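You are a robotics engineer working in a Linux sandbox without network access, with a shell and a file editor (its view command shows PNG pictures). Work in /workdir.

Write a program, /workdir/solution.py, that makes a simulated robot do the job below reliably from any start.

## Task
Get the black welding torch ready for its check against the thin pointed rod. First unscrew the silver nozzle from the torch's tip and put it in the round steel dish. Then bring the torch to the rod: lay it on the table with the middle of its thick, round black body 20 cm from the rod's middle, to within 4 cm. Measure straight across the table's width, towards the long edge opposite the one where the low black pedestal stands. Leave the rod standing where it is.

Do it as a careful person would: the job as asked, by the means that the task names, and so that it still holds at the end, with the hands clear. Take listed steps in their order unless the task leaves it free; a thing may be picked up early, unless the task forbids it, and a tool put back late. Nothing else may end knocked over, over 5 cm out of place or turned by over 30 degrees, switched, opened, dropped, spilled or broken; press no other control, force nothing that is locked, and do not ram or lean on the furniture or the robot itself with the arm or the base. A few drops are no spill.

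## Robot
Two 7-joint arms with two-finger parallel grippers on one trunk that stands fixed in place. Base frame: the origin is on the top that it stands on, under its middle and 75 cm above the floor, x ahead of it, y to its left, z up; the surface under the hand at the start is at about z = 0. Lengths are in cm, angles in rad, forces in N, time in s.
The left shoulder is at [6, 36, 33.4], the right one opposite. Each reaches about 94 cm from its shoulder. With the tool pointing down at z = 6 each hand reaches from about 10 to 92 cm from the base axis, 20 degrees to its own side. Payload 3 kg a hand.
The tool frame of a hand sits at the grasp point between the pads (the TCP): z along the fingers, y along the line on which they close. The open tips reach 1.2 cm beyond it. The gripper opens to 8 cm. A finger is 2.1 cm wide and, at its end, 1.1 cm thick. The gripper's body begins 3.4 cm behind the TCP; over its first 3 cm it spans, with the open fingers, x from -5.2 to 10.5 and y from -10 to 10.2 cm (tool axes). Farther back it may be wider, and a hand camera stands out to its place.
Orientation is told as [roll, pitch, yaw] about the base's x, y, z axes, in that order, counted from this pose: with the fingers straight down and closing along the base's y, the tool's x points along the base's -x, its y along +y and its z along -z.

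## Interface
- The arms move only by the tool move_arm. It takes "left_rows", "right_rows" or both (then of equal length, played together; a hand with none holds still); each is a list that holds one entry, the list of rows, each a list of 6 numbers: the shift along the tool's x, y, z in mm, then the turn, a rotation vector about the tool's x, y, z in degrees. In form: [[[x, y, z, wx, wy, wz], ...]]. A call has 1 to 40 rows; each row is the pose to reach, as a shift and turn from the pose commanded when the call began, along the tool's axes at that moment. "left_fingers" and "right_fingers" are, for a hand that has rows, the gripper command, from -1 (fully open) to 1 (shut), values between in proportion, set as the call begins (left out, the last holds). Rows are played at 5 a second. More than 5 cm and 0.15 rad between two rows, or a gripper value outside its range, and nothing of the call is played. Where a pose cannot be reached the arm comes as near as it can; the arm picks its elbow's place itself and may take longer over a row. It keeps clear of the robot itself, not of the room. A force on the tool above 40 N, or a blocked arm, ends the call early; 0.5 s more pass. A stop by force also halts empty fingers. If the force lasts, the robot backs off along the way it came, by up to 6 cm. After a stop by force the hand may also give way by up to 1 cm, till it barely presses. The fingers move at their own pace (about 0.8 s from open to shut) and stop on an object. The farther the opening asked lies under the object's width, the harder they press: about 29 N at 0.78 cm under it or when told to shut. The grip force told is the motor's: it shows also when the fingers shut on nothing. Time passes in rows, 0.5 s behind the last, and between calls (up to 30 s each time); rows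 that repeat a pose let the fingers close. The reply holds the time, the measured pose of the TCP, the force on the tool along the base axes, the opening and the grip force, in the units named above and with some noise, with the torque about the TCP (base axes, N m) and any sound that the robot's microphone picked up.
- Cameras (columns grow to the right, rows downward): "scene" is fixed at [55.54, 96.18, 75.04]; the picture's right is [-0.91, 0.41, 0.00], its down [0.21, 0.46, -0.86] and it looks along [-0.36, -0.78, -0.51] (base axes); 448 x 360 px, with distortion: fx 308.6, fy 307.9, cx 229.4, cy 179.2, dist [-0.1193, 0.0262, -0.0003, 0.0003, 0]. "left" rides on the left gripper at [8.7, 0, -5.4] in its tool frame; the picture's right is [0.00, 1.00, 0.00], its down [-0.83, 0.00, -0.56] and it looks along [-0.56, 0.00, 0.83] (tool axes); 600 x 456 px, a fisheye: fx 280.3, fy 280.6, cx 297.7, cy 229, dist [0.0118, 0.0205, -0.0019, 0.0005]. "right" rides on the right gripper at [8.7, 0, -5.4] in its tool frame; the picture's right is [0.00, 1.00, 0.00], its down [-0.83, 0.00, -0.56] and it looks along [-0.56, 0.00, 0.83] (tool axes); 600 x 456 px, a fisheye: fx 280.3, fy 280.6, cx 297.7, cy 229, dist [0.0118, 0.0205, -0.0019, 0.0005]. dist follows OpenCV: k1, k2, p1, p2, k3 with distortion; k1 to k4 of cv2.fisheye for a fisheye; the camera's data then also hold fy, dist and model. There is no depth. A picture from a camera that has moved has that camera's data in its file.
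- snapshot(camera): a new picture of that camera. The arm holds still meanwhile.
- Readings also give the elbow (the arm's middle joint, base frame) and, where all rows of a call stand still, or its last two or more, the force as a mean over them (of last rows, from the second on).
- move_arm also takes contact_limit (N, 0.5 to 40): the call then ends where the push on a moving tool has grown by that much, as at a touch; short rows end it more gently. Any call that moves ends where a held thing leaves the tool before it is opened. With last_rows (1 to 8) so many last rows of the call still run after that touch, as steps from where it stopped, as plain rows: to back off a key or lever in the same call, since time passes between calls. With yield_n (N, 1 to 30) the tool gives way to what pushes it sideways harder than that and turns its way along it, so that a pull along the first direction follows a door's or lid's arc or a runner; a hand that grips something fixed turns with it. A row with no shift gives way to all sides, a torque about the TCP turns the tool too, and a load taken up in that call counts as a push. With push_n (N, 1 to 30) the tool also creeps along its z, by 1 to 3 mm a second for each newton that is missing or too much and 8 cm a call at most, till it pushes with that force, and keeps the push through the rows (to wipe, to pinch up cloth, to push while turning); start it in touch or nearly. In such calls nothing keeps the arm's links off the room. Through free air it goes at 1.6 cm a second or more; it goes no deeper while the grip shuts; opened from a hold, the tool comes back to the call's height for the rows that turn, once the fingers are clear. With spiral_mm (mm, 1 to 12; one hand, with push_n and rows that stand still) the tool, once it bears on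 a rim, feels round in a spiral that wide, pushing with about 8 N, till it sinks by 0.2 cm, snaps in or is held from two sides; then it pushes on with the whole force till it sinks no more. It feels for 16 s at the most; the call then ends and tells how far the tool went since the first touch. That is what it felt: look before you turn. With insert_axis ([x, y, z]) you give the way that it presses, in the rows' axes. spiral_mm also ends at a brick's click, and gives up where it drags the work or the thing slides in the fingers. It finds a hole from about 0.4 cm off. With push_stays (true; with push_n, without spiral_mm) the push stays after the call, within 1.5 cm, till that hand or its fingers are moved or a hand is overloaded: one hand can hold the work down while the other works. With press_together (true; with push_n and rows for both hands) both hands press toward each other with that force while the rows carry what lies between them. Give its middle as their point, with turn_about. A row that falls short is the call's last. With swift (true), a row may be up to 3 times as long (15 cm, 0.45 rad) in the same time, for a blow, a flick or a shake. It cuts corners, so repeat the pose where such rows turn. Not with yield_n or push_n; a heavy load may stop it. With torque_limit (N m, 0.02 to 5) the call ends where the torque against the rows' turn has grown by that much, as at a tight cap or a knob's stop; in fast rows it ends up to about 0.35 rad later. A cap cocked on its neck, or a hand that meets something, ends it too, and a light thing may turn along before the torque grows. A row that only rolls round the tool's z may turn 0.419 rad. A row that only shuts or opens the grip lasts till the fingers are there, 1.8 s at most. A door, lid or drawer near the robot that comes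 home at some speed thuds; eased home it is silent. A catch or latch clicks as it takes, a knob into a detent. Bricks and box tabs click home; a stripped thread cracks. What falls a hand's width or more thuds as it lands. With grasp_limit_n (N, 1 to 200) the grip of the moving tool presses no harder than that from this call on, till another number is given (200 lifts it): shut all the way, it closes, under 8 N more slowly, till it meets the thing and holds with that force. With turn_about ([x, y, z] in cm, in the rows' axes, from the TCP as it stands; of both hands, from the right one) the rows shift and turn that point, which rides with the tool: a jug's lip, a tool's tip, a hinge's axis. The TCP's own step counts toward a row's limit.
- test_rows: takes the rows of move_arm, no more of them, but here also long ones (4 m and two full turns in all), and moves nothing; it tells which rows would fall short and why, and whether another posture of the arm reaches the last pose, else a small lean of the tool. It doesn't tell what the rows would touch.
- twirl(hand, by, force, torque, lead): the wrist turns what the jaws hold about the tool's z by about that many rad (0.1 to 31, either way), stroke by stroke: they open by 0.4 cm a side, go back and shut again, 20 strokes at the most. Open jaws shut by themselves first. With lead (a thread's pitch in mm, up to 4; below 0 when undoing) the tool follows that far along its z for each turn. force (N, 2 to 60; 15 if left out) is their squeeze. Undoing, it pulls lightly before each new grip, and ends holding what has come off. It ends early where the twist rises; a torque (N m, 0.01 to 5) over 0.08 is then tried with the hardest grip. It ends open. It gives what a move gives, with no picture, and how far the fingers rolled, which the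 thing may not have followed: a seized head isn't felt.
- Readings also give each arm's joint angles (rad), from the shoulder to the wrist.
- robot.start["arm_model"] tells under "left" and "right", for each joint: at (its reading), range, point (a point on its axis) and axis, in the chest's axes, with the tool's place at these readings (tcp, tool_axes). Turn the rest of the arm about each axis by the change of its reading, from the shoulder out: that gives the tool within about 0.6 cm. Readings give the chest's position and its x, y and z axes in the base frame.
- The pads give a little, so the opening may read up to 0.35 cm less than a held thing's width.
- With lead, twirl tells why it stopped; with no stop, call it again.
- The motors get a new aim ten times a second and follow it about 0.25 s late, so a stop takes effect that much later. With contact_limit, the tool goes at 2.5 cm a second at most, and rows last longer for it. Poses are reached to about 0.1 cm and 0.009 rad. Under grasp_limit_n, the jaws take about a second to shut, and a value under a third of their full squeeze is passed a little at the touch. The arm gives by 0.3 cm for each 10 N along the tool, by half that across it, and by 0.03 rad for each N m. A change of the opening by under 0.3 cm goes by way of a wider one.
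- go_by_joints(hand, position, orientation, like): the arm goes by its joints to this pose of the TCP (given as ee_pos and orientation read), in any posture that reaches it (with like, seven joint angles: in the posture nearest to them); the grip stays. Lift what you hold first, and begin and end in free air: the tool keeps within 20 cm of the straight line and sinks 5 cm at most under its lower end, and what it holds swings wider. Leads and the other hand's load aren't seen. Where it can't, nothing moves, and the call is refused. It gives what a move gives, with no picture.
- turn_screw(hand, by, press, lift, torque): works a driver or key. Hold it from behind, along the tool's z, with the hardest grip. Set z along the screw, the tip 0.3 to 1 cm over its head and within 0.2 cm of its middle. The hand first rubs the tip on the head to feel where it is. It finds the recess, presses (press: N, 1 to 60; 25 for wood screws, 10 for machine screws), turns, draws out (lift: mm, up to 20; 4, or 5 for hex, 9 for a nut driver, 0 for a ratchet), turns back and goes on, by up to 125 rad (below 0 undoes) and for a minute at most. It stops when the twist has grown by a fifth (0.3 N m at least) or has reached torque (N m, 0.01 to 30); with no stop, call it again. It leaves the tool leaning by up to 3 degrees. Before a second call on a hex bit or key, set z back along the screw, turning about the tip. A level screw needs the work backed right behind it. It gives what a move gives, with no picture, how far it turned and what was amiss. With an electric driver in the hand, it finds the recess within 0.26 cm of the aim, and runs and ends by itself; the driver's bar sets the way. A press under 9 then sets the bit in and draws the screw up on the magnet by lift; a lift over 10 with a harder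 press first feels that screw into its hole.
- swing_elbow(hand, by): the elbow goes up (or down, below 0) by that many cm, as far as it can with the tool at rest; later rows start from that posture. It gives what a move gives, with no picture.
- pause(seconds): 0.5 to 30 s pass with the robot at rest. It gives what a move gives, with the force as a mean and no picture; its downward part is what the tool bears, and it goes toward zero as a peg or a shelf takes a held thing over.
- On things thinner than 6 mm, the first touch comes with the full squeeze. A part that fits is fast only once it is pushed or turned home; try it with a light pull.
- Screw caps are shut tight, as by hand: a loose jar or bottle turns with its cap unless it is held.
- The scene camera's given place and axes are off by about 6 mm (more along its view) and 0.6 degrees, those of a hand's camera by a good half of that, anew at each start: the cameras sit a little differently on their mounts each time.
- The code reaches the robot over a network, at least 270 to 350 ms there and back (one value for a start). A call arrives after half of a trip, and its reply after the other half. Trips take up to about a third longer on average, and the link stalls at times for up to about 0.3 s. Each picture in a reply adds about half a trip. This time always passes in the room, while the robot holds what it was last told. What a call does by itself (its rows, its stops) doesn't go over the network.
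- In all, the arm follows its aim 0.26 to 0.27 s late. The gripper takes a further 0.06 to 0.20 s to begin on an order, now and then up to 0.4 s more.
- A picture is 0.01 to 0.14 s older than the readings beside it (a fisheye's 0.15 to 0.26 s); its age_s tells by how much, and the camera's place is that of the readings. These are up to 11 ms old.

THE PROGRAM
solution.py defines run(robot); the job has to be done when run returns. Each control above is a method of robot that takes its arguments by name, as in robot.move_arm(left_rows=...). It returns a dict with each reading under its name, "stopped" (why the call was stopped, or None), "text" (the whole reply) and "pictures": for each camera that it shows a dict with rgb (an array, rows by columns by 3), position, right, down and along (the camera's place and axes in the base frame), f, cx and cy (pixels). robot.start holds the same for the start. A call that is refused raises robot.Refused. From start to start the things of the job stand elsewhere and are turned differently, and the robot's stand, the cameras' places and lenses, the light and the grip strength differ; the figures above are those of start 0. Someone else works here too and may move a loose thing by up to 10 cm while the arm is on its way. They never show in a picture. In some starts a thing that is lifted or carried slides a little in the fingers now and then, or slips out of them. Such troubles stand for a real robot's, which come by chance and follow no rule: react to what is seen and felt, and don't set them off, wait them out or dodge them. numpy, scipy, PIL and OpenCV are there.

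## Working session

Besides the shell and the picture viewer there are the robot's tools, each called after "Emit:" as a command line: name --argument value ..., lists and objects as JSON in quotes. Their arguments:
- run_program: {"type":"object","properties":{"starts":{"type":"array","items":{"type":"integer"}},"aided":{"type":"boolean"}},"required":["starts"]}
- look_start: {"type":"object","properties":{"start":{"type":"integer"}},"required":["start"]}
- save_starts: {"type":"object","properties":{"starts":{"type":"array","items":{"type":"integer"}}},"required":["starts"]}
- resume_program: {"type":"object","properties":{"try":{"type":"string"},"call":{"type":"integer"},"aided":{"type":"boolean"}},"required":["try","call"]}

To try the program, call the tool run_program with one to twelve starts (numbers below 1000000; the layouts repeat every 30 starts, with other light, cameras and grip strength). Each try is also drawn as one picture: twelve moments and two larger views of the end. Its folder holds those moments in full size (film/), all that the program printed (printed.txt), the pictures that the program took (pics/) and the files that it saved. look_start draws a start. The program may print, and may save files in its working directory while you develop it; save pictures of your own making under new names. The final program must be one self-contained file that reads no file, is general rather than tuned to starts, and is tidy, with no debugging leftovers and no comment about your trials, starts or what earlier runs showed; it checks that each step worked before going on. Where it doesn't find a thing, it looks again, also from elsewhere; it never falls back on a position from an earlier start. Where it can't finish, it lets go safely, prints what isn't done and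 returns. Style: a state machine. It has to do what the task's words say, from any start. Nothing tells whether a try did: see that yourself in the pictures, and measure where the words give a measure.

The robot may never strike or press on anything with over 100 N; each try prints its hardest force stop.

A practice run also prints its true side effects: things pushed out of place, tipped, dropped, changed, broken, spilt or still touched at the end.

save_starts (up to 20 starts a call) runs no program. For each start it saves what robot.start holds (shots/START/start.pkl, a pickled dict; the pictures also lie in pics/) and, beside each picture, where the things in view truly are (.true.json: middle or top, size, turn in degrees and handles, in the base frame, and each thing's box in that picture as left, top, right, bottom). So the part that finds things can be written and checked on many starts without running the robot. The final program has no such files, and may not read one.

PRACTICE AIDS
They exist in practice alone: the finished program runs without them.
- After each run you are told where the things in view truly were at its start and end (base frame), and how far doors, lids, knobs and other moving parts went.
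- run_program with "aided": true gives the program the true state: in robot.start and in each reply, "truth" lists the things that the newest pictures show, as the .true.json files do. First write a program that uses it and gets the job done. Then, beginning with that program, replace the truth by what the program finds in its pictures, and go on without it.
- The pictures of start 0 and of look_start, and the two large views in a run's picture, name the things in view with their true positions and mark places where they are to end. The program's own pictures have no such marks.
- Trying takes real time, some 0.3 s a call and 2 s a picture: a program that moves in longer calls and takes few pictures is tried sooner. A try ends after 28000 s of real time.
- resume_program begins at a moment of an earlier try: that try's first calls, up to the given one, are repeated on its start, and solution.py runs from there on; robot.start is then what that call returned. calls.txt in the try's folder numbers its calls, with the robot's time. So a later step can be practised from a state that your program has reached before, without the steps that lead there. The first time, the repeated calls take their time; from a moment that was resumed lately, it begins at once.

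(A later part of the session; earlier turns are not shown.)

```bash
cd /workdir; ls; ls src dev; cat src/a_base.py; cat src/b_body.py
```

```text
dev
dump.py
mont.py
pics
runs
shots
solution.py
src
start0
v
dev:
e1.py
e10.py
e11.py
e12.py
e13.py
e14.py
e15.py
e16.py
e17.py
e18.py
e19.py
e2.py
e20.py
e21.py
e22.py
e23.py
e24.py
e25.py
e26.py
e27.py
e28.py
e29.py
e3.py
e30.py
e31.py
e4.py
e5.py
e6.py
e7.py
e8.py
e9.py
k1.py
k2.py
k3.py
kin.py
lib0.py
m1.py
m2.py
p1.py
t1.py
t2.py
t3.py
tru.py
up.py
v1.py

src:
a_base.py
b_body.py
c_see.py
"""Unscrew the welding torch's nozzle, put it in the dish and lay the torch down by the rod.

Lengths are in cm, angles in rad, forces in N, all in the base frame unless said otherwise.
A pose is a pair (position, rotation matrix).
"""
import cv2
import numpy as np
from scipy.spatial.transform import Rotation

X, Y, Z = np.eye(3)
FLAT = np.array([1.0, 1.0, 0.0])
HANDS = ("left", "right")
OTHER = {"left": "right", "right": "left"}
TOOL_DOWN = np.diag([-1.0, 1.0, -1.0])

# The things of the job. The torch's frame sits in the nut at the root of its neck,
# with z along the neck (away from the body) and x towards the side that the neck bends to.
TABLE_HALF_WIDTH, TABLE_HALF_LENGTH = 38.0, 58.0
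ROD_HEIGHT, GOAL_DISTANCE = 13.7, 20.0
DISH_RADIUS, DISH_RIM, DISH_FLOOR = 7.3, 4.2, 1.4
NUT_WIDTH, NOZZLE_WIDTH = 3.63, 1.9
BODY_MIDDLE, BODY_RADIUS = np.array([0.0, 0.0, -6.4]), 4.9
FLANGE_DEPTH = 13.05
BEND = np.array([0.0, 0.0, 12.5])
NOZZLE_AXIS = np.array([np.sin(0.70), 0.0, np.cos(0.70)])
NOZZLE_MIDDLE = BEND + 7.6 * NOZZLE_AXIS
LYING_DIP = 0.185


class Trouble(Exception):
    """A step did not work."""


# ---------------------------------------------------------------- geometry

def unit(v):
    v = np.asarray(v, float)
    return v / np.linalg.norm(v, axis=-1, keepdims=True)


def turn(vector):
    return Rotation.from_rotvec(vector).as_matrix()


def turn_between(a, b):
    """The rotation vector, in a's axes, that takes the axes a to the axes b."""
    return Rotation.from_matrix(a.T @ b).as_rotvec()


def axes(z, x):
    """The axes with this z, and x as near to the given one as can be."""
    z = unit(z)
    x = unit(x - z * np.dot(x, z))
    return np.column_stack([x, np.cross(z, x), z])


def level(angle):
    return np.stack([np.cos(angle), np.sin(angle), np.zeros_like(angle)], -1)


def bearing(v):
    return np.arctan2(v[1], v[0])


def place(pose, points):
    return pose[0] + np.asarray(points, float) @ pose[1].T


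def compose(a, b):
    return place(a, b[0]), a[1] @ b[1]


def inverse(pose):
    return -pose[1].T @ pose[0], pose[1].T


def shifted(pose, shift):
    return pose[0] + shift, pose[1]


def steps(poses, length, angle):
    """The poses along a path, after its first, no farther apart than length and angle."""
    out = []
    for (p, a), (q, b) in zip(poses, poses[1:]):
        w = turn_between(a, b)
        n = max(1, int(np.ceil(max(np.linalg.norm(q - p) / length, np.linalg.norm(w) / angle))))
        out += [(p + (q - p) * k / n, a @ turn(w * k / n)) for k in range(1, n + 1)]
    return out


def lying(guess):
    """The torch's pose on the table from (x, y) of its body, its neck's heading and its bend's roll from up."""
    x, y, heading, roll = np.moveaxis(np.asarray(guess, float), -1, 0)
    angles = np.stack([heading, np.full_like(roll, np.pi / 2 + LYING_DIP), roll + np.pi], -1)
    rotation = Rotation.from_euler("ZYZ", angles).as_matrix()
    return np.stack([x, y, np.full_like(x, BODY_RADIUS)], -1) - rotation @ BODY_MIDDLE, rotation


def climb(score, start, step):
    """The parameters near start with the best score; score rates a whole array of parameter rows."""
    best, rng = np.array(start, float), np.random.default_rng(0)
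    for scale in (1, 1, 0.6, 0.4, 0.25, 0.15):
        trials = best + np.vstack([np.zeros(len(best)), rng.normal(size=(250, len(best)))]) * np.multiply(step, scale)
        scores = score(trials)
        best = trials[np.argsort(scores)[-4:]].mean(0)
    return best, scores.max()


# ---------------------------------------------------------------- the robot's shape

# Spheres (x, y, z, radius) round the hand with its camera and wrist, in the tool frame, and round the torch.
HAND_SHAPE = np.array([[0, y, -6.8, 3.6] for y in (-6.8, -3.4, 0, 3.4, 6.8)] + [
    [-2.5, 0, -6.5, 3], [8, 0, -6, 3.2], [0, 2.5, -1, 2.2], [0, -2.5, -1, 2.2],
    [0, 0, -14, 5.5], [0, 0, -21, 6], [0, 0, -28, 6]])
TORCH_SHAPE = np.array([[0, 0, -10.5, 4.9], [*BODY_MIDDLE, BODY_RADIUS]] + [[0, 0, z, 1] for z in (3.5, 6.5, 9.5)]
                       + [[*(BEND + d * NOZZLE_AXIS), 1] for d in (0, 3, 6, 9.5)])
# Capsules (end, end, radius) round the trunk: the mast with its foot and bracket, and the arms' feet.
TRUNK = [((0, 0, 0), (0, 0, 5), 4.5), ((1.5, 0, 8), (-9, 0, 10), 3.5), ((0, 0, 0), (0, 0, 120), 2)] + [
    part for y in (36, -36) for part in (((6, y, 0), (6, y, 33), 7.5), ((3, y, 3), (-3, y, 3), 9.5))]


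def put(pose, shape):
    return np.column_stack([place(pose, shape[:, :3]), shape[:, 3]])


def gaps(spheres, capsules):
    """For each sphere, the room between it and the nearest capsule."""
    a, b, radius = (np.array(part, float) for part in zip(*capsules))
    offset, along = spheres[..., None, :3] - a, b - a
    t = np.clip((offset * along).sum(-1) / ((along * along).sum(-1) + 1e-9), 0, 1)
    return (np.linalg.norm(offset - t[..., None] * along, axis=-1) - radius).min(-1) - spheres[..., 3]


def as_capsules(spheres):
    return [(s[:3], s[:3], s[3]) for s in spheres]


class Chain:
    """An arm's kinematics, for many postures at once."""

    def __init__(self, model, chest):
        self.home, self.limits = np.array(model["at"]), np.array(model["range"])
        self.points, self.hinges = np.array(model["point"]) + chest, unit(model["axis"])
        self.tool = np.array(model["tcp"]) + chest, Rotation.from_matrix(np.array(model["tool_axes"]).T).as_matrix()

    def forward(self, q):
        rotation, shift, points, hinges = np.tile(np.eye(3), (len(q), 1, 1)), np.zeros((len(q), 3)), [], []
        for j, (point, hinge) in enumerate(zip(self.points, self.hinges)):
            points.append(rotation @ point + shift)
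            hinges.append(rotation @ hinge)
            joint = turn(np.outer(q[:, j] - self.home[j], hinge))
            shift = shift + np.einsum("nij,nj->ni", rotation, point - joint @ point)
            rotation = rotation @ joint
        return rotation @ self.tool[0] + shift, rotation @ self.tool[1], np.stack(points, 1), np.stack(hinges, 1)

    def solve(self, pose, q, rounds=30):
        """Postures near q that reach the pose, and how far each is from a joint's limit (below 0: it falls short)."""
        low, high = self.limits.T
        for k in range(rounds):
            position, rotation, points, hinges = self.forward(q)
            error = np.hstack([(pose[0] - position) / 30,
                               Rotation.from_matrix(pose[1] @ rotation.transpose(0, 2, 1)).as_rotvec()])
            jacobian_t = np.concatenate([np.cross(hinges, (position[:, None] - points) / 30), hinges], 2)
            jacobian = jacobian_t.transpose(0, 2, 1)
            relief = -0.3 * ((2 * q - low - high) / (high - low)) ** 5 * (k < rounds - 4)
            wanted = error[..., None] - jacobian @ relief[..., None]
            move = (jacobian_t @ np.linalg.solve(jacobian @ jacobian_t + 0.002 * np.eye(6), wanted))[..., 0] + relief
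            q = np.clip(q + move * np.minimum(1, 0.4 / (abs(move).max(1, keepdims=True) + 1e-9)), low, high)
        miss = np.linalg.norm(error, axis=1)
        return q, np.where(miss < 0.01, np.minimum(q - low, high - q).min(1), -miss)

    def shape(self, q):
        """Spheres round the arm and its hand, for each posture."""
        position, rotation, points, _ = self.forward(q)
        links = [points[:, a] + (points[:, b] - points[:, a]) * t for a, b in ((1, 2), (3, 4)) for t in np.linspace(0, 1, 6)]
        hand = position[:, None] + HAND_SHAPE[:, :3] @ rotation.transpose(0, 2, 1)
        radii = np.r_[np.full(len(links), 6.8), HAND_SHAPE[:, 3]]
        return np.dstack([np.concatenate([np.stack(links, 1), hand], 1), np.tile(radii, (len(q), 1))])
```

```bash
cd /workdir; cat src/c_see.py; cat dev/t2.py; cat dev/t3.py
```

```text
# ---------------------------------------------------------------- seeing

class View:
    """A picture that can be asked for its light and colour at points in the room; unseen points give NaN."""

    def __init__(self, picture, hidden=()):
        self.picture, self.eye = picture, np.array(picture["position"], float)
        self.axes = np.array([picture["right"], picture["down"], picture["along"]], float)
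        rgb = cv2.GaussianBlur(picture["rgb"].astype(np.float32), (0, 0), 0.7)
        red, green, blue = np.log(rgb + 10).transpose(2, 0, 1)
        self.layers = {"light": np.log(rgb.mean(2) + 10), "green": green - (red + blue) / 2, "warm": red - blue}
        blind = np.zeros(red.shape, np.uint8)
        if picture["model"] == "fisheye":
            rows, columns = np.indices(blind.shape)
            blind[np.hypot(columns - picture["cx"], rows - picture["cy"]) > 1.1 * picture["f"]] = 1
        for *centre, radius in hidden:
            distance, pixel = np.linalg.norm(centre - self.eye), self.project(np.array(centre))
            if distance > 1.5 * radius and pixel[0] > -1e3:
                cv2.circle(blind, tuple(int(v) for v in pixel), int(picture["f"] * radius / distance), 1, -1)
        for layer in self.layers.values():
            layer[blind > 0] = np.nan

    def project(self, points):
        x, y, z = np.moveaxis((points - self.eye) @ self.axes.T, -1, 0)
        k, r = self.picture["dist"], np.hypot(x, y) + 1e-9
        angle = np.arctan2(r, z)
        if self.picture["model"] == "fisheye":
            s, widest = angle ** 2, 1.5
            scale = angle * (1 + s * (k[0] + s * (k[1] + s * (k[2] + s * k[3])))) / r
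        else:
            s, widest = np.tan(np.minimum(angle, 1.0)) ** 2, 1.0
            scale = np.sqrt(s) * (1 + s * (k[0] + s * (k[1] + s * k[4]))) / r
        pixel = np.stack([self.picture["f"] * x * scale + self.picture["cx"],
                          self.picture["fy"] * y * scale + self.picture["cy"]], -1)
        return np.where(angle[..., None] < widest, pixel, -1e4)

    def at(self, layer, points):
        pixels = self.project(points).astype(np.float32)
        shape = pixels.shape[:-1]
        pixels = pixels.reshape(shape[0], -1, 2)
        return cv2.remap(self.layers[layer], pixels, None, cv2.INTER_LINEAR, borderValue=np.nan).reshape(shape)


def soft(contrast, full):
    """A contrast as a vote between -1 and 1; what is not seen does not vote."""
    return np.nan_to_num(np.tanh(contrast / full))


def grid(centre, half, step):
    """Points on the table's plane, in rows along x and columns along y."""
    x, y = (np.arange(-h, h + step / 2, step) for h in np.broadcast_to(half, 2))
    return np.dstack([*np.meshgrid(x, y, indexing="ij"), np.zeros((len(x), len(y)))]) + np.asarray(centre) * FLAT


def peaks(score, points, count, apart):
    """The best places in a map of scores, with their scores."""
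    score, found = score.copy(), []
    for _ in range(count):
        best = np.unravel_index(score.argmax(), score.shape)
        found.append((points[best], score[best]))
        score[np.linalg.norm(points - points[best], axis=-1) < apart] = -np.inf
    return found


class Table:
    """The table top: its middle, and the level direction across it that leads away from the pedestal."""

    def __init__(self, middle, across):
        self.middle, self.across, self.along = middle, across, np.cross(Z, across)

    def inside(self, points):
        """How far points lie within the table's edge."""
        offset = points - self.middle
        return np.minimum(TABLE_HALF_WIDTH - abs(offset @ self.across), TABLE_HALF_LENGTH - abs(offset @ self.along))

    def points(self, step):
        x, y, _ = np.moveaxis(grid(np.zeros(3), (TABLE_HALF_WIDTH, TABLE_HALF_LENGTH), step), -1, 0)
        return self.middle + x[..., None] * self.across + y[..., None] * self.along


def find_table(views):
    """Fit the top's rectangle against the green floor, then look for the dark pedestal beyond its long edges."""
    points = grid(20 * X, 110, 1.0)
    floors, lights = [], []
    for view in views:
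        green, light = view.at("green", points), view.at("light", points)
        seen = np.clip(green[np.isfinite(green)] * 400 + 100, 0, 255).astype(np.uint8)
        split = (cv2.threshold(seen, 0, 255, cv2.THRESH_OTSU)[0] - 100) / 400
        floors.append(np.tanh((green - split) / 0.03))
        lights.append(light - np.median(light[green > split]))
    floor = np.nan_to_num(np.fmax.reduce(floors)).astype(np.float32)
    x, y, _ = np.moveaxis(grid(np.zeros(3), 80, 1.0), -1, 0)
    best = (-np.inf, None, None)
    for angle in np.arange(0, np.pi, np.pi / 180):
        u, v = x * np.cos(angle) + y * np.sin(angle), y * np.cos(angle) - x * np.sin(angle)
        beyond = np.maximum(abs(u) - TABLE_HALF_WIDTH, abs(v) - TABLE_HALF_LENGTH)
        band = (np.clip(beyond, -1, 1) * np.clip(6 - abs(beyond), 0, 1)).astype(np.float32)
        middle, score = peaks(cv2.filter2D(floor, -1, band / abs(band).sum()), points, 1, 1)[0]
        best = max(best, (score, middle, angle), key=lambda fit: fit[0])
    score, middle, angle = best
    u, v = ((points - middle) @ level(angle + k) for k in (0, np.pi / 2))
    dark = sum(cv2.erode(((light < -0.8) & (floor < 0.5)).astype(np.uint8), np.ones((7, 7))).astype(float)
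               for light, floor in zip(lights, floors))
    ahead, behind = (dark[(abs(side * u - TABLE_HALF_WIDTH - 22) < 22) & (abs(v) < TABLE_HALF_LENGTH)].sum()
                     for side in (1, -1))
    if DEBUG: print('table', round(float(score), 2), ahead, behind)
    if score < 0.4 or max(ahead, behind) < 2 * min(ahead, behind) + 30:
        return None
    return Table(middle, level(angle) * (-1 if ahead > behind else 1))


def find_rod(views, points):
    """The foot of a thin dark upright line that the views agree on; points is a grid with steps of 0.4."""
    heights = np.linspace(2, ROD_HEIGHT - 1, 8)[:, None] * Z
    total, bases = 0, []
    for view in views:
        line = points[..., None, :] + heights
        side = unit(np.cross(Z, line - view.eye)) * np.maximum(0.8, np.linalg.norm(line - view.eye, axis=-1, keepdims=True) / 90)
        flanks = np.minimum(view.at("light", line + side), view.at("light", line - side))
        votes = soft(flanks - view.at("light", line), 0.2).mean(-1).astype(np.float32)
        total = total + cv2.GaussianBlur(cv2.dilate(np.maximum(votes, 0) ** 2, np.ones((3, 3))), (0, 0), 1.0) ** 0.5
    (foot, score), (_, second) = peaks(total / len(views), points, 2, 6)
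    if DEBUG: print('rod', round(float(score), 2), round(float(second), 2))
    return foot if score > 0.35 and score > 1.15 * second else None


def find_dish(views, points):
    """The middle of a bright round rim that the views agree on."""
    around = level(np.arange(0, 2 * np.pi, np.pi / 12))
    total = 0
    for view in views:
        inner, outer = (view.at("light", points[..., None, :] + around * (DISH_RADIUS + d) + Z * DISH_RIM) for d in (-0.9, 0.9))
        total = total + soft(inner - outer, 0.25).mean(-1)
    total[gaps(np.dstack([points, np.full(total.shape, DISH_RADIUS - 2)]), TRUNK) < 0] = 0
    (middle, score), (_, second) = peaks(total / len(views), points, 2, 12)
    if DEBUG: print('dish', round(float(score), 2), round(float(second), 2))
    return middle if score > 0.3 and score > 1.15 * second else None


# The black part's outline: height along the torch's z, radius, and the radius's slope.
OUTLINE = np.array([[z, 0.9, 0] for z in np.arange(1.8, 10.5, 1.2)] + [
    [0.6, 1.8, 0], [-0.8, 1.8, 0], [-2.2, 2.85, -0.4], [-3.0, 3.5, -1.0], [-3.5, 3.95, -0.8], [-4.0, 4.3, -0.6],
    [-4.5, 4.55, -0.4], [-5.5, 4.85, -0.15], [-6.5, 4.9, 0], [-8.3, 4.5, 0.2], [-9.2, 4.25, 0.3]])
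BENT_OUTLINE = [[d, 0.9, 0] for d in (2.0, 2.8, 3.6)]
SILVER_RINGS = ((9.7, 4.2), (11.3, 4.6))
BRASS_RING = (4.3, 5.0)


def sideways(eye, origin, axis):
    """For axes through origins: the eye's height along them, its distance from them, and the way to it and across."""
    height = ((eye - origin) * axis).sum(-1, keepdims=True)
    toward = eye - origin - height * axis
    return height, np.linalg.norm(toward, axis=-1, keepdims=True), unit(toward), np.cross(axis, unit(toward))


def contour(eye, origin, axis, profile):
    """Where a turned shape's outline lies as seen from the eye, and the outward normals there."""
    height, radius, slope = np.tile(np.asarray(profile, float), (2, 1)).T[..., None]
    origin, axis = origin[:, None], axis[:, None]
    eye_height, distance, toward, across = sideways(eye, origin, axis)
    cosine = np.clip((radius - slope * (height - eye_height)) / distance, -1, 1)
    radial = cosine * toward + np.sqrt(1 - cosine ** 2) * np.repeat([[1], [-1]], len(profile), 0) * across
    return origin + height * axis + radius * radial, unit(radial - slope * axis)


def facing(eye, origin, axis, height, radius):
    """Three points on the eye's side of a ring, and the axis at each."""
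    _, _, toward, across = sideways(eye, origin[:, None], axis[:, None])
    angle = np.array([[-0.6], [0.0], [0.6]])
    points = (origin + height * axis)[:, None] + radius * (np.cos(angle) * toward + np.sin(angle) * across)
    return points, np.broadcast_to(axis[:, None], points.shape)


def edge_votes(view, layer, parts, reach, full):
    """For each edge point of the parts, the vote that the layer rises along its normal."""
    points, normals = (np.concatenate(column, 1) for column in zip(*parts))
    return soft(view.at(layer, points + normals * reach) - view.at(layer, points - normals * reach), full)


def brass_votes(view, bend, tip, reach):
    """The votes that the brass ring behind the nozzle begins and ends where it should."""
    (low, normal), (high, _) = (facing(view.eye, bend, tip, d, 1.0) for d in BRASS_RING)
    return edge_votes(view, "warm", [(low, normal), (high, -normal)], min(reach, 0.4), 0.5)


def torch_score(view, poses, reach):
    """How well the view shows the torch at each of these poses: black outline, silver rings and brass ring."""
    origin, rotation = poses
    neck, bend, tip = rotation[..., 2], origin + rotation @ BEND, rotation @ NOZZLE_AXIS
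    parts = [contour(view.eye, origin, neck, OUTLINE), contour(view.eye, bend, tip, BENT_OUTLINE)]
    parts += [facing(view.eye, origin, -neck, depth, radius) for depth, radius in SILVER_RINGS]
    return np.hstack([edge_votes(view, "light", parts, reach, 0.3), brass_votes(view, bend, tip, reach)]).mean(1)


def fit_torch(views, guess, reaches):
    """Refine (x, y, heading, roll) of the lying torch."""
    for reach in reaches:
        guess, score = climb(lambda g: np.mean([torch_score(v, lying(g), reach) for v in views], 0),
                             guess, np.array([1, 1, 0.07, 0.5]) * reach)
    return guess, score


def find_torch(views, points):
    """The lying torch as (x, y, heading, roll): a dark ball with a thin dark neck running out of it."""
    around = level(np.arange(0, 2 * np.pi, np.pi / 8))
    total = 0
    for view in views:
        middle = points[..., None, :] + Z * BODY_RADIUS
        sight = unit(middle - view.eye)
        right = unit(np.cross(sight, view.axes[1]))
        rays = around[:, :1] * right + around[:, 1:2] * np.cross(sight, right)
        total = total + soft(view.at("light", middle + rays * 5.8) - view.at("light", middle + rays * 3.6), 0.4).mean(-1)
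    total[gaps(np.dstack([points, np.full(total.shape, BODY_RADIUS - 1)]), TRUNK) < 0] = 0
    fits = []
    for middle, _ in peaks(total, points, 3, 8):
        guesses = np.array([(*spot[:2], heading, roll) for spot in grid(middle, 2.4, 1.2).reshape(-1, 3)
                            for heading in np.arange(0, 2 * np.pi, 0.08) for roll in (-1.5, 0, 1.5)])
        scores = sum(torch_score(view, lying(guesses), 0.8) for view in views)
        fits.append(fit_torch(views, guesses[scores.argmax()], (0.8, 0.45)))
    guess, score = max(fits, key=lambda fit: fit[1])
    if DEBUG: print('torch', [round(float(f[1]), 2) for f in fits])
    return guess if score > 0.25 else None
import time,glob,pickle,sys
DEBUG=True
for f in ('a_base','b_body','c_see'): exec(open(f'src/{f}.py').read())
np.set_printoptions(precision=2,suppress=True,linewidth=200)
D={int(f.split('start')[1].split('/')[0]):pickle.load(open(f,'rb')) for f in sorted(glob.glob('runs/045_*/sv.pkl'))}
def mkview(d,k):
    C={h:Chain(d['arm_model'][h],np.array([0,0,33.4])) for h in HANDS}
    sp=np.vstack([C[h].shape(np.array([d[k+'_q'][h]]))[0] for h in HANDS])
    return View(d[k],sp[sp[:,3]>2.5])
if __name__=='__main__':
  import io,contextlib
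  for s,d in D.items():
    T=d['T']; V=[mkview(d,k) for k in('L1','R1','S1','L2','R2')]; t0=time.time(); o=io.StringIO()
    with contextlib.redirect_stdout(o):
        tb=find_table(V); t1=time.time()
        if tb is not None:
            rod=find_rod(V,tb.points(0.4)); t2=time.time(); dish=find_dish(V,tb.points(0.7)); t3=time.time(); g=find_torch(V,tb.points(0.7)); t4=time.time()
    print(s,o.getvalue().replace('\n','; '))
    if tb is None: continue
    e=lambda a,n: None if a is None else (a[:2]-np.array(T[n].get('centre',T[n].get('top'))[:2])).round(1)
    t=d['torch']; G=t['B']+12.5*t['ax']
    print('    tab',e(tb.middle,'welding table top'),round(np.degrees(bearing(tb.across)),1),'rod',e(rod,'thin pointed rod'),'dish',e(dish,'steel parts dish'),'torch',None if g is None else (lying(g[:2],*g[2:])[0]-G,np.degrees([g[2]-bearing(-t['ax']),g[3]]).round()),'t',np.diff([t0,t1,t2,t3,t4]).round(1))
exec(open('dev/t2.py').read().split("if __name__")[0])
# calibrate the model's shape parameters on the close-ups
import itertools
data=[]
for s,d in D.items():
    t=d['torch']; V=[View(d[k]) for k in('RT','RT2')]; C=t['B']+18.9*t['ax']
    g,sc=fit_torch(V,[*C[:2],bearing(-t['ax'])+0.04,1.5],(0.6,0.3,0.15)); data.append([V,g,t]); 
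def total(refit):
    tot=[]
    for x in data:
        if refit: x[1],sc=fit_torch(x[0],x[1],(0.15,))
        tot.append(np.mean([torch_score(v,lying(x[1][None]),0.15)[0] for v in x[0]]))
    return np.mean(tot)
P=dict(bz=12.5,ang=0.70,b0=4.3,b1=5.0,dip=0.185,r1=9.7,r2=11.3,nr=0.9)
def setp():
    global BEND,NOZZLE_AXIS,BRASS_RING,LYING_DIP,SILVER_RINGS
    BEND=np.array([0,0,P['bz']]); NOZZLE_AXIS=np.array([np.sin(P['ang']),0,np.cos(P['ang'])]); BRASS_RING=(P['b0'],P['b1']); LYING_DIP=P['dip']; SILVER_RINGS=((P['r1'],4.2),(P['r2'],4.6)); OUTLINE[:8,1]=P['nr']
    for b in BENT_OUTLINE: b[1]=P['nr']
for it in range(4):
    for k,st in dict(bz=.1,ang=.02,b0=.1,b1=.1,dip=.01,r1=.1,r2=.1,nr=.03).items():
        v0=P[k]; res=[]
        for j in range(-3,4): P[k]=v0+j*st; setp(); res.append((total(k in('bz','ang','dip') and abs(j)<3),P[k]))
        P[k]=max(res)[1]; setp(); total(True)
    print(round(total(True),3),{k:round(v,3) for k,v in P.items()})
for V,g,t in data:
    p=lying(g); n=p[1]@NOZZLE_AXIS; Bn=place(p,BEND); print(p[0]-(t['B']+12.5*t['ax']),np.degrees([g[2]-bearing(-t['ax']),g[3]]).round(1),'N along %.2f'%((t['N']-Bn)@n),'off',t['N']-Bn-n*((t['N']-Bn)@n),'n err %.1f'%np.degrees(np.arccos(n@t['R'][:,2])))
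```

```bash
cd /workdir; cat dev/lib0.py; cat dev/tru.py; cat solution.py | tail -120; ls runs | tail -30
```

```text
import numpy as np, cv2, pickle
from scipy.spatial.transform import Rotation as Rot
np.set_printoptions(precision=2, suppress=True, linewidth=200)
R0=np.diag([-1.,1,-1])
def unit(v):
    v=np.asarray(v,float); return v/np.linalg.norm(v)
def rpy2R(o): return Rot.from_euler('xyz',o).as_matrix()@R0
def R2rpy(R): return Rot.from_matrix(R@R0).as_euler('xyz')
def rotv(v): return Rot.from_rotvec(v).as_matrix()
def frame(z,x):
    z=unit(z); x=unit(np.asarray(x,float)-z*np.dot(x,z)); return np.column_stack([x,np.cross(z,x),z])
CAM_P=np.array([8.7,0,-5.4]); CAM_R=np.column_stack([[0,1,0],unit([-0.8268,0,-0.5624]),unit([-0.5624,0,0.8268])])
def look_pose(eye,target,down):
    a=unit(np.asarray(target,float)-eye); d=unit(np.asarray(down,float)-a*np.dot(down,a)); r=np.cross(d,a)
    R=np.column_stack([r,d,a])@CAM_R.T
    return np.asarray(eye,float)-R@CAM_P,R
class Bot:
    def __init__(s,robot): s.r=robot; s.last=robot.start; s.log=[]
    def pose(s,h): return np.array(s.last[h+'_ee_pos']),rpy2R(s.last[h+'_orientation'])
    def rows(s,h,p,R,step=3.0,turn=0.1,n=None):
        p0,Ra=s.pose(h); d=Ra.T@(np.asarray(p)-p0); w=Rot.from_matrix(Ra.T@R).as_rotvec()
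        n=n or max(1,int(np.ceil(max(np.linalg.norm(d)/step,np.linalg.norm(w)/turn))))
        return [list(map(float,np.r_[d*10*k/n,np.degrees(w)*k/n])) for k in range(1,n+1)]
    def move(s,h,p,R=None,step=3.0,turn=0.1,fingers=None,**kw):
        if R is None: R=s.pose(h)[1]
        while True:
            rows=s.rows(h,p,R,step,turn); more=len(rows)>40
            a={h+'_rows':[rows[:40]]}
            if fingers is not None: a[h+'_fingers']=fingers
            s.last=s.r.move_arm(**a,**kw)
            if s.last['stopped']: print('STOP',s.last['stopped'])
            if not more or s.last['stopped']: break
        e=np.linalg.norm(s.pose(h)[0]-p); ea=Rot.from_matrix(s.pose(h)[1].T@R).magnitude()
        if e>0.5 or ea>0.03: print('short',h,round(e,2),round(ea,3))
        return s.last
    def grip(s,h,f,n=5,**kw):
        s.last=s.r.move_arm(**{h+'_rows':[[[0]*6]*n],h+'_fingers':f},**kw); return s.last
    def snap(s,c,name=None):
        r=s.r.snapshot(camera=c); p=r['pictures'][c]
        s.log.append((name,c,p,{k:v for k,v in r.items() if k not in('pictures','text')})); return p
    def show(s,h,tag=''):
        l=s.last; print(tag,h,'t',l['clock'],'p',l[h+'_ee_pos'],'o',l[h+'_orientation'],'F',l[h+'_force'],'M',l[h+'_moment'],'w',l[h+'_gripper_width'],'g',l[h+'_grip_force'],'q',l[h+'_joint angles'],l['stopped'])
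    def save(s,n): pickle.dump(s.log,open(n,'wb'))
def project(pic,P):
    P=np.asarray(P,float); R=np.array([pic['right'],pic['down'],pic['along']]); c=(P-pic['position'])@R.T
    k=pic['dist']; r=np.hypot(c[...,0],c[...,1])+1e-12
    if pic['model']=='fisheye':
        t=np.arctan2(r,c[...,2]); t2=t*t; td=t*(1+t2*(k[0]+t2*(k[1]+t2*(k[2]+t2*k[3])))); x=c[...,0]*td/r; y=c[...,1]*td/r
    else:
        a=c[...,0]/c[...,2]; b=c[...,1]/c[...,2]; r2=a*a+b*b; g=1+r2*(k[0]+r2*(k[1]+r2*k[4]))
        x=a*g+2*k[2]*a*b+k[3]*(r2+2*a*a); y=b*g+k[2]*(r2+2*b*b)+2*k[3]*a*b
    return np.stack([pic['f']*x+pic['cx'],pic['fy']*y+pic['cy']],-1)
def ortho(pic,o,ex,ey,w,h,res):
    X,Y=np.meshgrid(np.arange(0,w,res),np.arange(0,h,res))
    P=np.asarray(o)+X[...,None]*ex+Y[...,None]*ey
    uv=project(pic,P).astype(np.float32)
    return cv2.remap(pic['rgb'],uv[...,0],uv[...,1],cv2.INTER_CUBIC)
from scipy.optimize import least_squares
BEND=np.radians(40)
def true_torch(r):
    T={t['name']:t for t in r.get('truth',[])}
    if 'welding torch' not in T or 'gas nozzle' not in T: return None
    t=T['welding torch']; C=np.array(t['centre']); N=np.array(T['gas nozzle']['centre']); best=None
    def f(w):
        R=rotv(w); return np.r_[R@[9.59,0,-13.28]-(C-N), 10*(np.arccos(R[2,2])-np.radians(t['tilt'])), 10*np.hypot(R[0,0],R[1,0])*((np.arctan2(R[1,0],R[0,0])-np.radians(t['yaw'])+np.pi)%(2*np.pi)-np.pi)]
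    for w in Rot.random(8,random_state=1).as_rotvec():
        s=least_squares(f,w)
        if best is None or s.cost<best.cost: best=s
    R=rotv(best.x); ax=R@[np.sin(BEND),0,-np.cos(BEND)]
    return dict(N=N,R=R,B=N-R[:,2]*7.6,ax=ax,cost=best.cost)
def tr(b,cam='scene',h='right'):
    t=true_torch(b.r.snapshot(camera=cam))
    if t is None: print('   no truth'); return
    p,R=b.pose(h); G=t['B']+t['ax']*np.dot(p-t['B'],t['ax'])
    print('   alpha %.0f rel %.0f s %.1f off'%(np.degrees(np.arccos(-t['ax'][2])),np.degrees(np.arccos(t['ax']@R[:,2])),np.dot(p-t['B'],t['ax'])),R.T@(G-p),'ax in tool',R.T@t['ax'],'body',t['B']+20*t['ax'],'noz',t['N'],t['R'][:,2],'c%.2f'%t['cost'])
    return t
def spin(r):
    t=true_torch(r); T={x['name']:x for x in r['truth']}; n=T['gas nozzle']; R=t['R']
    th=np.radians(np.arange(-180,180,0.5)); X=np.outer(np.cos(th),R[:,0])+np.outer(np.sin(th),R[:,1]); Y=np.cross(R[:,2],X)
    e=((np.degrees(np.arctan2(X[:,1],X[:,0]))-n['yaw']+180)%360-180)**2/0.2
    e+=(5.2*abs(R[2,2])+2*(abs(X[:,2])+abs(Y[:,2]))-np.diff(n['foot_top_z'])[0])**2/0.01
    return float(np.degrees(th[e.argmin()]))
def hold2(b,robot,als,s=12.4):
    h='right'; t=true_torch(robot.start); B,ax=t['B'],t['ax']; hx=unit([ax[0],ax[1],0])
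    def RR(beta):
        be=np.radians(beta); return frame(hx*np.sin(be)-np.array([0,0,1.])*np.cos(be),hx)
    R=RR(29); G=B+ax*s
    b.move(h,G-R[:,2]*10,R,fingers=-0.6)
    b.move(h,G,R,step=1); b.grip(h,1,8)
    C0=B+ax*20
    for al in als:
        a=np.radians(al); P=C0+hx*4.9*np.radians(101-al)-hx*(20-s)*np.sin(a); P[2]=max((20-s)*np.cos(a)+4.9,(26.5-s)*np.cos(a)+4.4*np.sin(a))-0.3
        b.move(h,P,RR(al-72),step=1,turn=0.05)
    return true_torch(robot.snapshot(camera='scene')) or true_torch(robot.snapshot(camera='left'))
def spinbox(r,cam='left'):
    t=true_torch(r); T={x['name']:x for x in r['truth']}; n=T['gas nozzle']; R=t['R']; pic=r['pictures'][cam]; bx=np.array(n['box'],float)
    C=np.array([[x,y,z] for x in(-1,1) for y in(-1,1) for z in(-2.6,2.6)]); best=[]
    ths=np.arange(-6,14,0.25)
    for th in ths:
        uv=project(pic,t['N']+C@(R@rotv([0,0,np.radians(th)])).T); best.append(abs(np.ptp(uv[:,0])-(bx[2]-bx[0])))
    return ths[np.argmin(best)],int(bx[2]-bx[0])
class Bot:
    def __init__(s,robot): s.r=robot; s.last=robot.start; s.log=[]
    def pose(s,h): return np.array(s.last[h+'_ee_pos']),rpy2R(s.last[h+'_orientation'])
    def rows(s,h,p,R,step=3.0,turn=0.1,n=None):
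        p0,Ra=s.pose(h); d=Ra.T@(np.asarray(p)-p0); w=Rot.from_matrix(Ra.T@R).as_rotvec()
        n=n or max(1,int(np.ceil(max(np.linalg.norm(d)/step,np.linalg.norm(w)/turn))))
        return [list(map(float,np.r_[d*10*k/n,np.degrees(w)*k/n])) for k in range(1,n+1)]
    def move(s,h,p,R=None,step=3.0,turn=0.1,fingers=None,**kw):
        if R is None: R=s.pose(h)[1]
        while True:
            rows=s.rows(h,p,R,step,turn); more=len(rows)>40
            a={h+'_rows':[rows[:40]]}
            if fingers is not None: a[h+'_fingers']=fingers
            s.last=s.r.move_arm(**a,**kw)
            if s.last['stopped']: print('STOP',s.last['stopped'])
            if not more or s.last['stopped']: break
        e=np.linalg.norm(s.pose(h)[0]-p); ea=Rot.from_matrix(s.pose(h)[1].T@R).magnitude()
        if e>0.5 or ea>0.03: print('short',h,round(e,2),round(ea,3))
        return s.last
    def grip(s,h,f,n=5,**kw):
        s.last=s.r.move_arm(**{h+'_rows':[[[0]*6]*n],h+'_fingers':f},**kw); return s.last
    def snap(s,c,name=None):
        r=s.r.snapshot(camera=c); p=r['pictures'][c]
        s.log.append((name,c,p,{k:v for k,v in r.items() if k not in('pictures','text')})); return p
    def show(s,h,tag=''):
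        l=s.last; print(tag,h,'t',l['clock'],'p',l[h+'_ee_pos'],'o',l[h+'_orientation'],'F',l[h+'_force'],'M',l[h+'_moment'],'w',l[h+'_gripper_width'],'g',l[h+'_grip_force'],'q',l[h+'_joint angles'],l['stopped'])
    def save(s,n): pickle.dump(s.log,open(n,'wb'))
def project(pic,P):
    P=np.asarray(P,float); R=np.array([pic['right'],pic['down'],pic['along']]); c=(P-pic['position'])@R.T
    k=pic['dist']; r=np.hypot(c[...,0],c[...,1])+1e-12
    if pic['model']=='fisheye':
        t=np.arctan2(r,c[...,2]); t2=t*t; td=t*(1+t2*(k[0]+t2*(k[1]+t2*(k[2]+t2*k[3])))); x=c[...,0]*td/r; y=c[...,1]*td/r
    else:
        a=c[...,0]/c[...,2]; b=c[...,1]/c[...,2]; r2=a*a+b*b; g=1+r2*(k[0]+r2*(k[1]+r2*k[4]))
        x=a*g+2*k[2]*a*b+k[3]*(r2+2*a*a); y=b*g+k[2]*(r2+2*b*b)+2*k[3]*a*b
    return np.stack([pic['f']*x+pic['cx'],pic['fy']*y+pic['cy']],-1)
def ortho(pic,o,ex,ey,w,h,res):
    X,Y=np.meshgrid(np.arange(0,w,res),np.arange(0,h,res))
    P=np.asarray(o)+X[...,None]*ex+Y[...,None]*ey
    uv=project(pic,P).astype(np.float32)
    return cv2.remap(pic['rgb'],uv[...,0],uv[...,1],cv2.INTER_CUBIC)
from scipy.optimize import least_squares
BEND=np.radians(40)
def true_torch(r):
    T={t['name']:t for t in r.get('truth',[])}
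    if 'welding torch' not in T or 'gas nozzle' not in T: return None
    t=T['welding torch']; C=np.array(t['centre']); N=np.array(T['gas nozzle']['centre']); best=None
    def f(w):
        R=rotv(w); return np.r_[R@[9.59,0,-13.28]-(C-N), 10*(np.arccos(R[2,2])-np.radians(t['tilt'])), 10*np.hypot(R[0,0],R[1,0])*((np.arctan2(R[1,0],R[0,0])-np.radians(t['yaw'])+np.pi)%(2*np.pi)-np.pi)]
    for w in Rot.random(8,random_state=1).as_rotvec():
        s=least_squares(f,w)
        if best is None or s.cost<best.cost: best=s
    R=rotv(best.x); ax=R@[np.sin(BEND),0,-np.cos(BEND)]
    return dict(N=N,R=R,B=N-R[:,2]*7.6,ax=ax,cost=best.cost)
def tr(b,cam='scene',h='right'):
    t=true_torch(b.r.snapshot(camera=cam))
    if t is None: print('   no truth'); return
    p,R=b.pose(h); G=t['B']+t['ax']*np.dot(p-t['B'],t['ax'])
    print('   alpha %.0f rel %.0f s %.1f off'%(np.degrees(np.arccos(-t['ax'][2])),np.degrees(np.arccos(t['ax']@R[:,2])),np.dot(p-t['B'],t['ax'])),R.T@(G-p),'ax in tool',R.T@t['ax'],'body',t['B']+20*t['ax'],'noz',t['N'],t['R'][:,2],'c%.2f'%t['cost'])
    return t
def spin(r):
    t=true_torch(r); T={x['name']:x for x in r['truth']}; n=T['gas nozzle']; R=t['R']
    th=np.radians(np.arange(-180,180,0.5)); X=np.outer(np.cos(th),R[:,0])+np.outer(np.sin(th),R[:,1]); Y=np.cross(R[:,2],X)
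    e=((np.degrees(np.arctan2(X[:,1],X[:,0]))-n['yaw']+180)%360-180)**2/0.2
    e+=(5.2*abs(R[2,2])+2*(abs(X[:,2])+abs(Y[:,2]))-np.diff(n['foot_top_z'])[0])**2/0.01
    return float(np.degrees(th[e.argmin()]))
def hold2(b,robot,als,s=12.4):
    h='right'; t=true_torch(robot.start); B,ax=t['B'],t['ax']; hx=unit([ax[0],ax[1],0])
    def RR(beta):
        be=np.radians(beta); return frame(hx*np.sin(be)-np.array([0,0,1.])*np.cos(be),hx)
    R=RR(29); G=B+ax*s
    b.move(h,G-R[:,2]*10,R,fingers=-0.6)
    b.move(h,G,R,step=1); b.grip(h,1,8)
    C0=B+ax*20
    for al in als:
        a=np.radians(al); P=C0+hx*4.9*np.radians(101-al)-hx*(20-s)*np.sin(a); P[2]=max((20-s)*np.cos(a)+4.9,(26.5-s)*np.cos(a)+4.4*np.sin(a))-0.3
        b.move(h,P,RR(al-72),step=1,turn=0.05)
    return true_torch(robot.snapshot(camera='scene')) or true_torch(robot.snapshot(camera='left'))
def spinbox(r,cam='left'):
    t=true_torch(r); T={x['name']:x for x in r['truth']}; n=T['gas nozzle']; R=t['R']; pic=r['pictures'][cam]; bx=np.array(n['box'],float)
    C=np.array([[x,y,z] for x in(-1,1) for y in(-1,1) for z in(-2.6,2.6)]); best=[]
    ths=np.arange(-6,14,0.25)
    for th in ths:
        uv=project(pic,t['N']+C@(R@rotv([0,0,np.radians(th)])).T); best.append(abs(np.ptp(uv[:,0])-(bx[2]-bx[0])))
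    return ths[np.argmin(best)],int(bx[2]-bx[0])
Z=np.array([0,0,1.])
def path(b,h,poses,**kw):
    p0,R0_=b.pose(h); rows=[]; pa,Ra=p0,R0_
    for p,R in poses:
        w=Rot.from_matrix(Ra.T@R).as_rotvec(); n=max(1,int(np.ceil(max(np.linalg.norm(p-pa)/1.2,np.linalg.norm(w)/0.07))))
        for k in range(1,n+1):
            rows.append(list(map(float,np.r_[R0_.T@(pa+(p-pa)*k/n-p0)*10,np.degrees(Rot.from_matrix(R0_.T@Ra@rotv(w*k/n)).as_rotvec())])))
        pa,Ra=p,R
    b.last=b.r.move_arm(**{h+'_rows':[rows]},**kw)
    if b.last['stopped']: print('STOP',b.last['stopped'])
def upright(b,robot,s=12.5,ga=-30):
    h='right'; t=true_torch(robot.start); B,ax=t['B'],t['ax']; hx=unit([ax[0],ax[1],0])
    Rg=frame(hx*np.sin(.5)-Z*np.cos(.5),hx); G=B+ax*s; C=B+20*ax
    b.move(h,G-Rg[:,2]*10,Rg,fingers=-0.6); b.move(h,G,Rg,step=1); b.grip(h,1,8)
    spot=B+hx*6+np.cross(Z,hx)*3
    def P(al,u):
        Q=rotv(Z*np.radians(ga*u))@rotv(np.cross(Z,hx)*np.radians(100.5-al)); a=np.radians(al)
        c=C+hx*1.5*min(1,(100.5-al)/30)*(1-u)+(spot-C)*u; c[2]=max(4.9,6.5*np.cos(a)+4.4*np.sin(a))-0.2+1.2*(al<25)
        return c+Q@(G-C),Q@Rg
    for grp in ([(85,0),(70,0),(55,0)],[(40,0),(28,0),(15,0.1)],[(5,0.5),(0,1)]):
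        path(b,h,[P(*x) for x in grp]); tr(b); b.show(h)
    p,R=b.pose(h); b.move(h,p-Z*3,R,step=0.3,contact_limit=12); b.show(h); return tr(b)
def run(robot):
    b=Bot(robot); h='right'; t=true_torch(robot.start); B,ax=t['B'],t['ax']; hx=unit([ax[0],ax[1],0]); be=np.radians(41)
    Rg=frame(hx*np.sin(be)-Z*np.cos(be),hx); G=B+ax*12.5-Rg[:,2]*0.0
    b.move(h,G-Rg[:,2]*10,Rg,fingers=-0.6); b.move(h,G,Rg,step=1,contact_limit=8); b.show(h); b.grip(h,1,8); tr(b)
    for dz in (2,5):
        b.move(h,G+Z*dz,Rg,step=0.5); b.show(h); tr(b)
    for k in range(3):
        b.last=robot.pause(seconds=10); tr(b)
    b.snap('scene'); b.snap(h)
    R2=rotv(Z*-0.8)@Rg
    b.move(h,G+[-15,5,18],R2,step=2); b.show(h); tr(b)
    b.move(h,G+[0,0,4],Rg,step=2); tr(b); b.move(h,G-Z*0.5,Rg,step=0.4,contact_limit=9); b.show(h); tr(b)
    b.grip(h,-0.5,5); b.move(h,G-Rg[:,2]*10,Rg); tr(b)
030_start1
031_start1
031_start2
032_start2
033_start2
034_start1
035_start1
036_start2
037_start2
038_start2
039_start2
040_start2
041_start2
042_start2
043_start2
044_start30
044_start33
045_start60
045_start64
045_start69
045_start72
045_start73
045_start76
045_start79
045_start82
045_start85
045_start87
045_start88
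045_start89
046_start2
```

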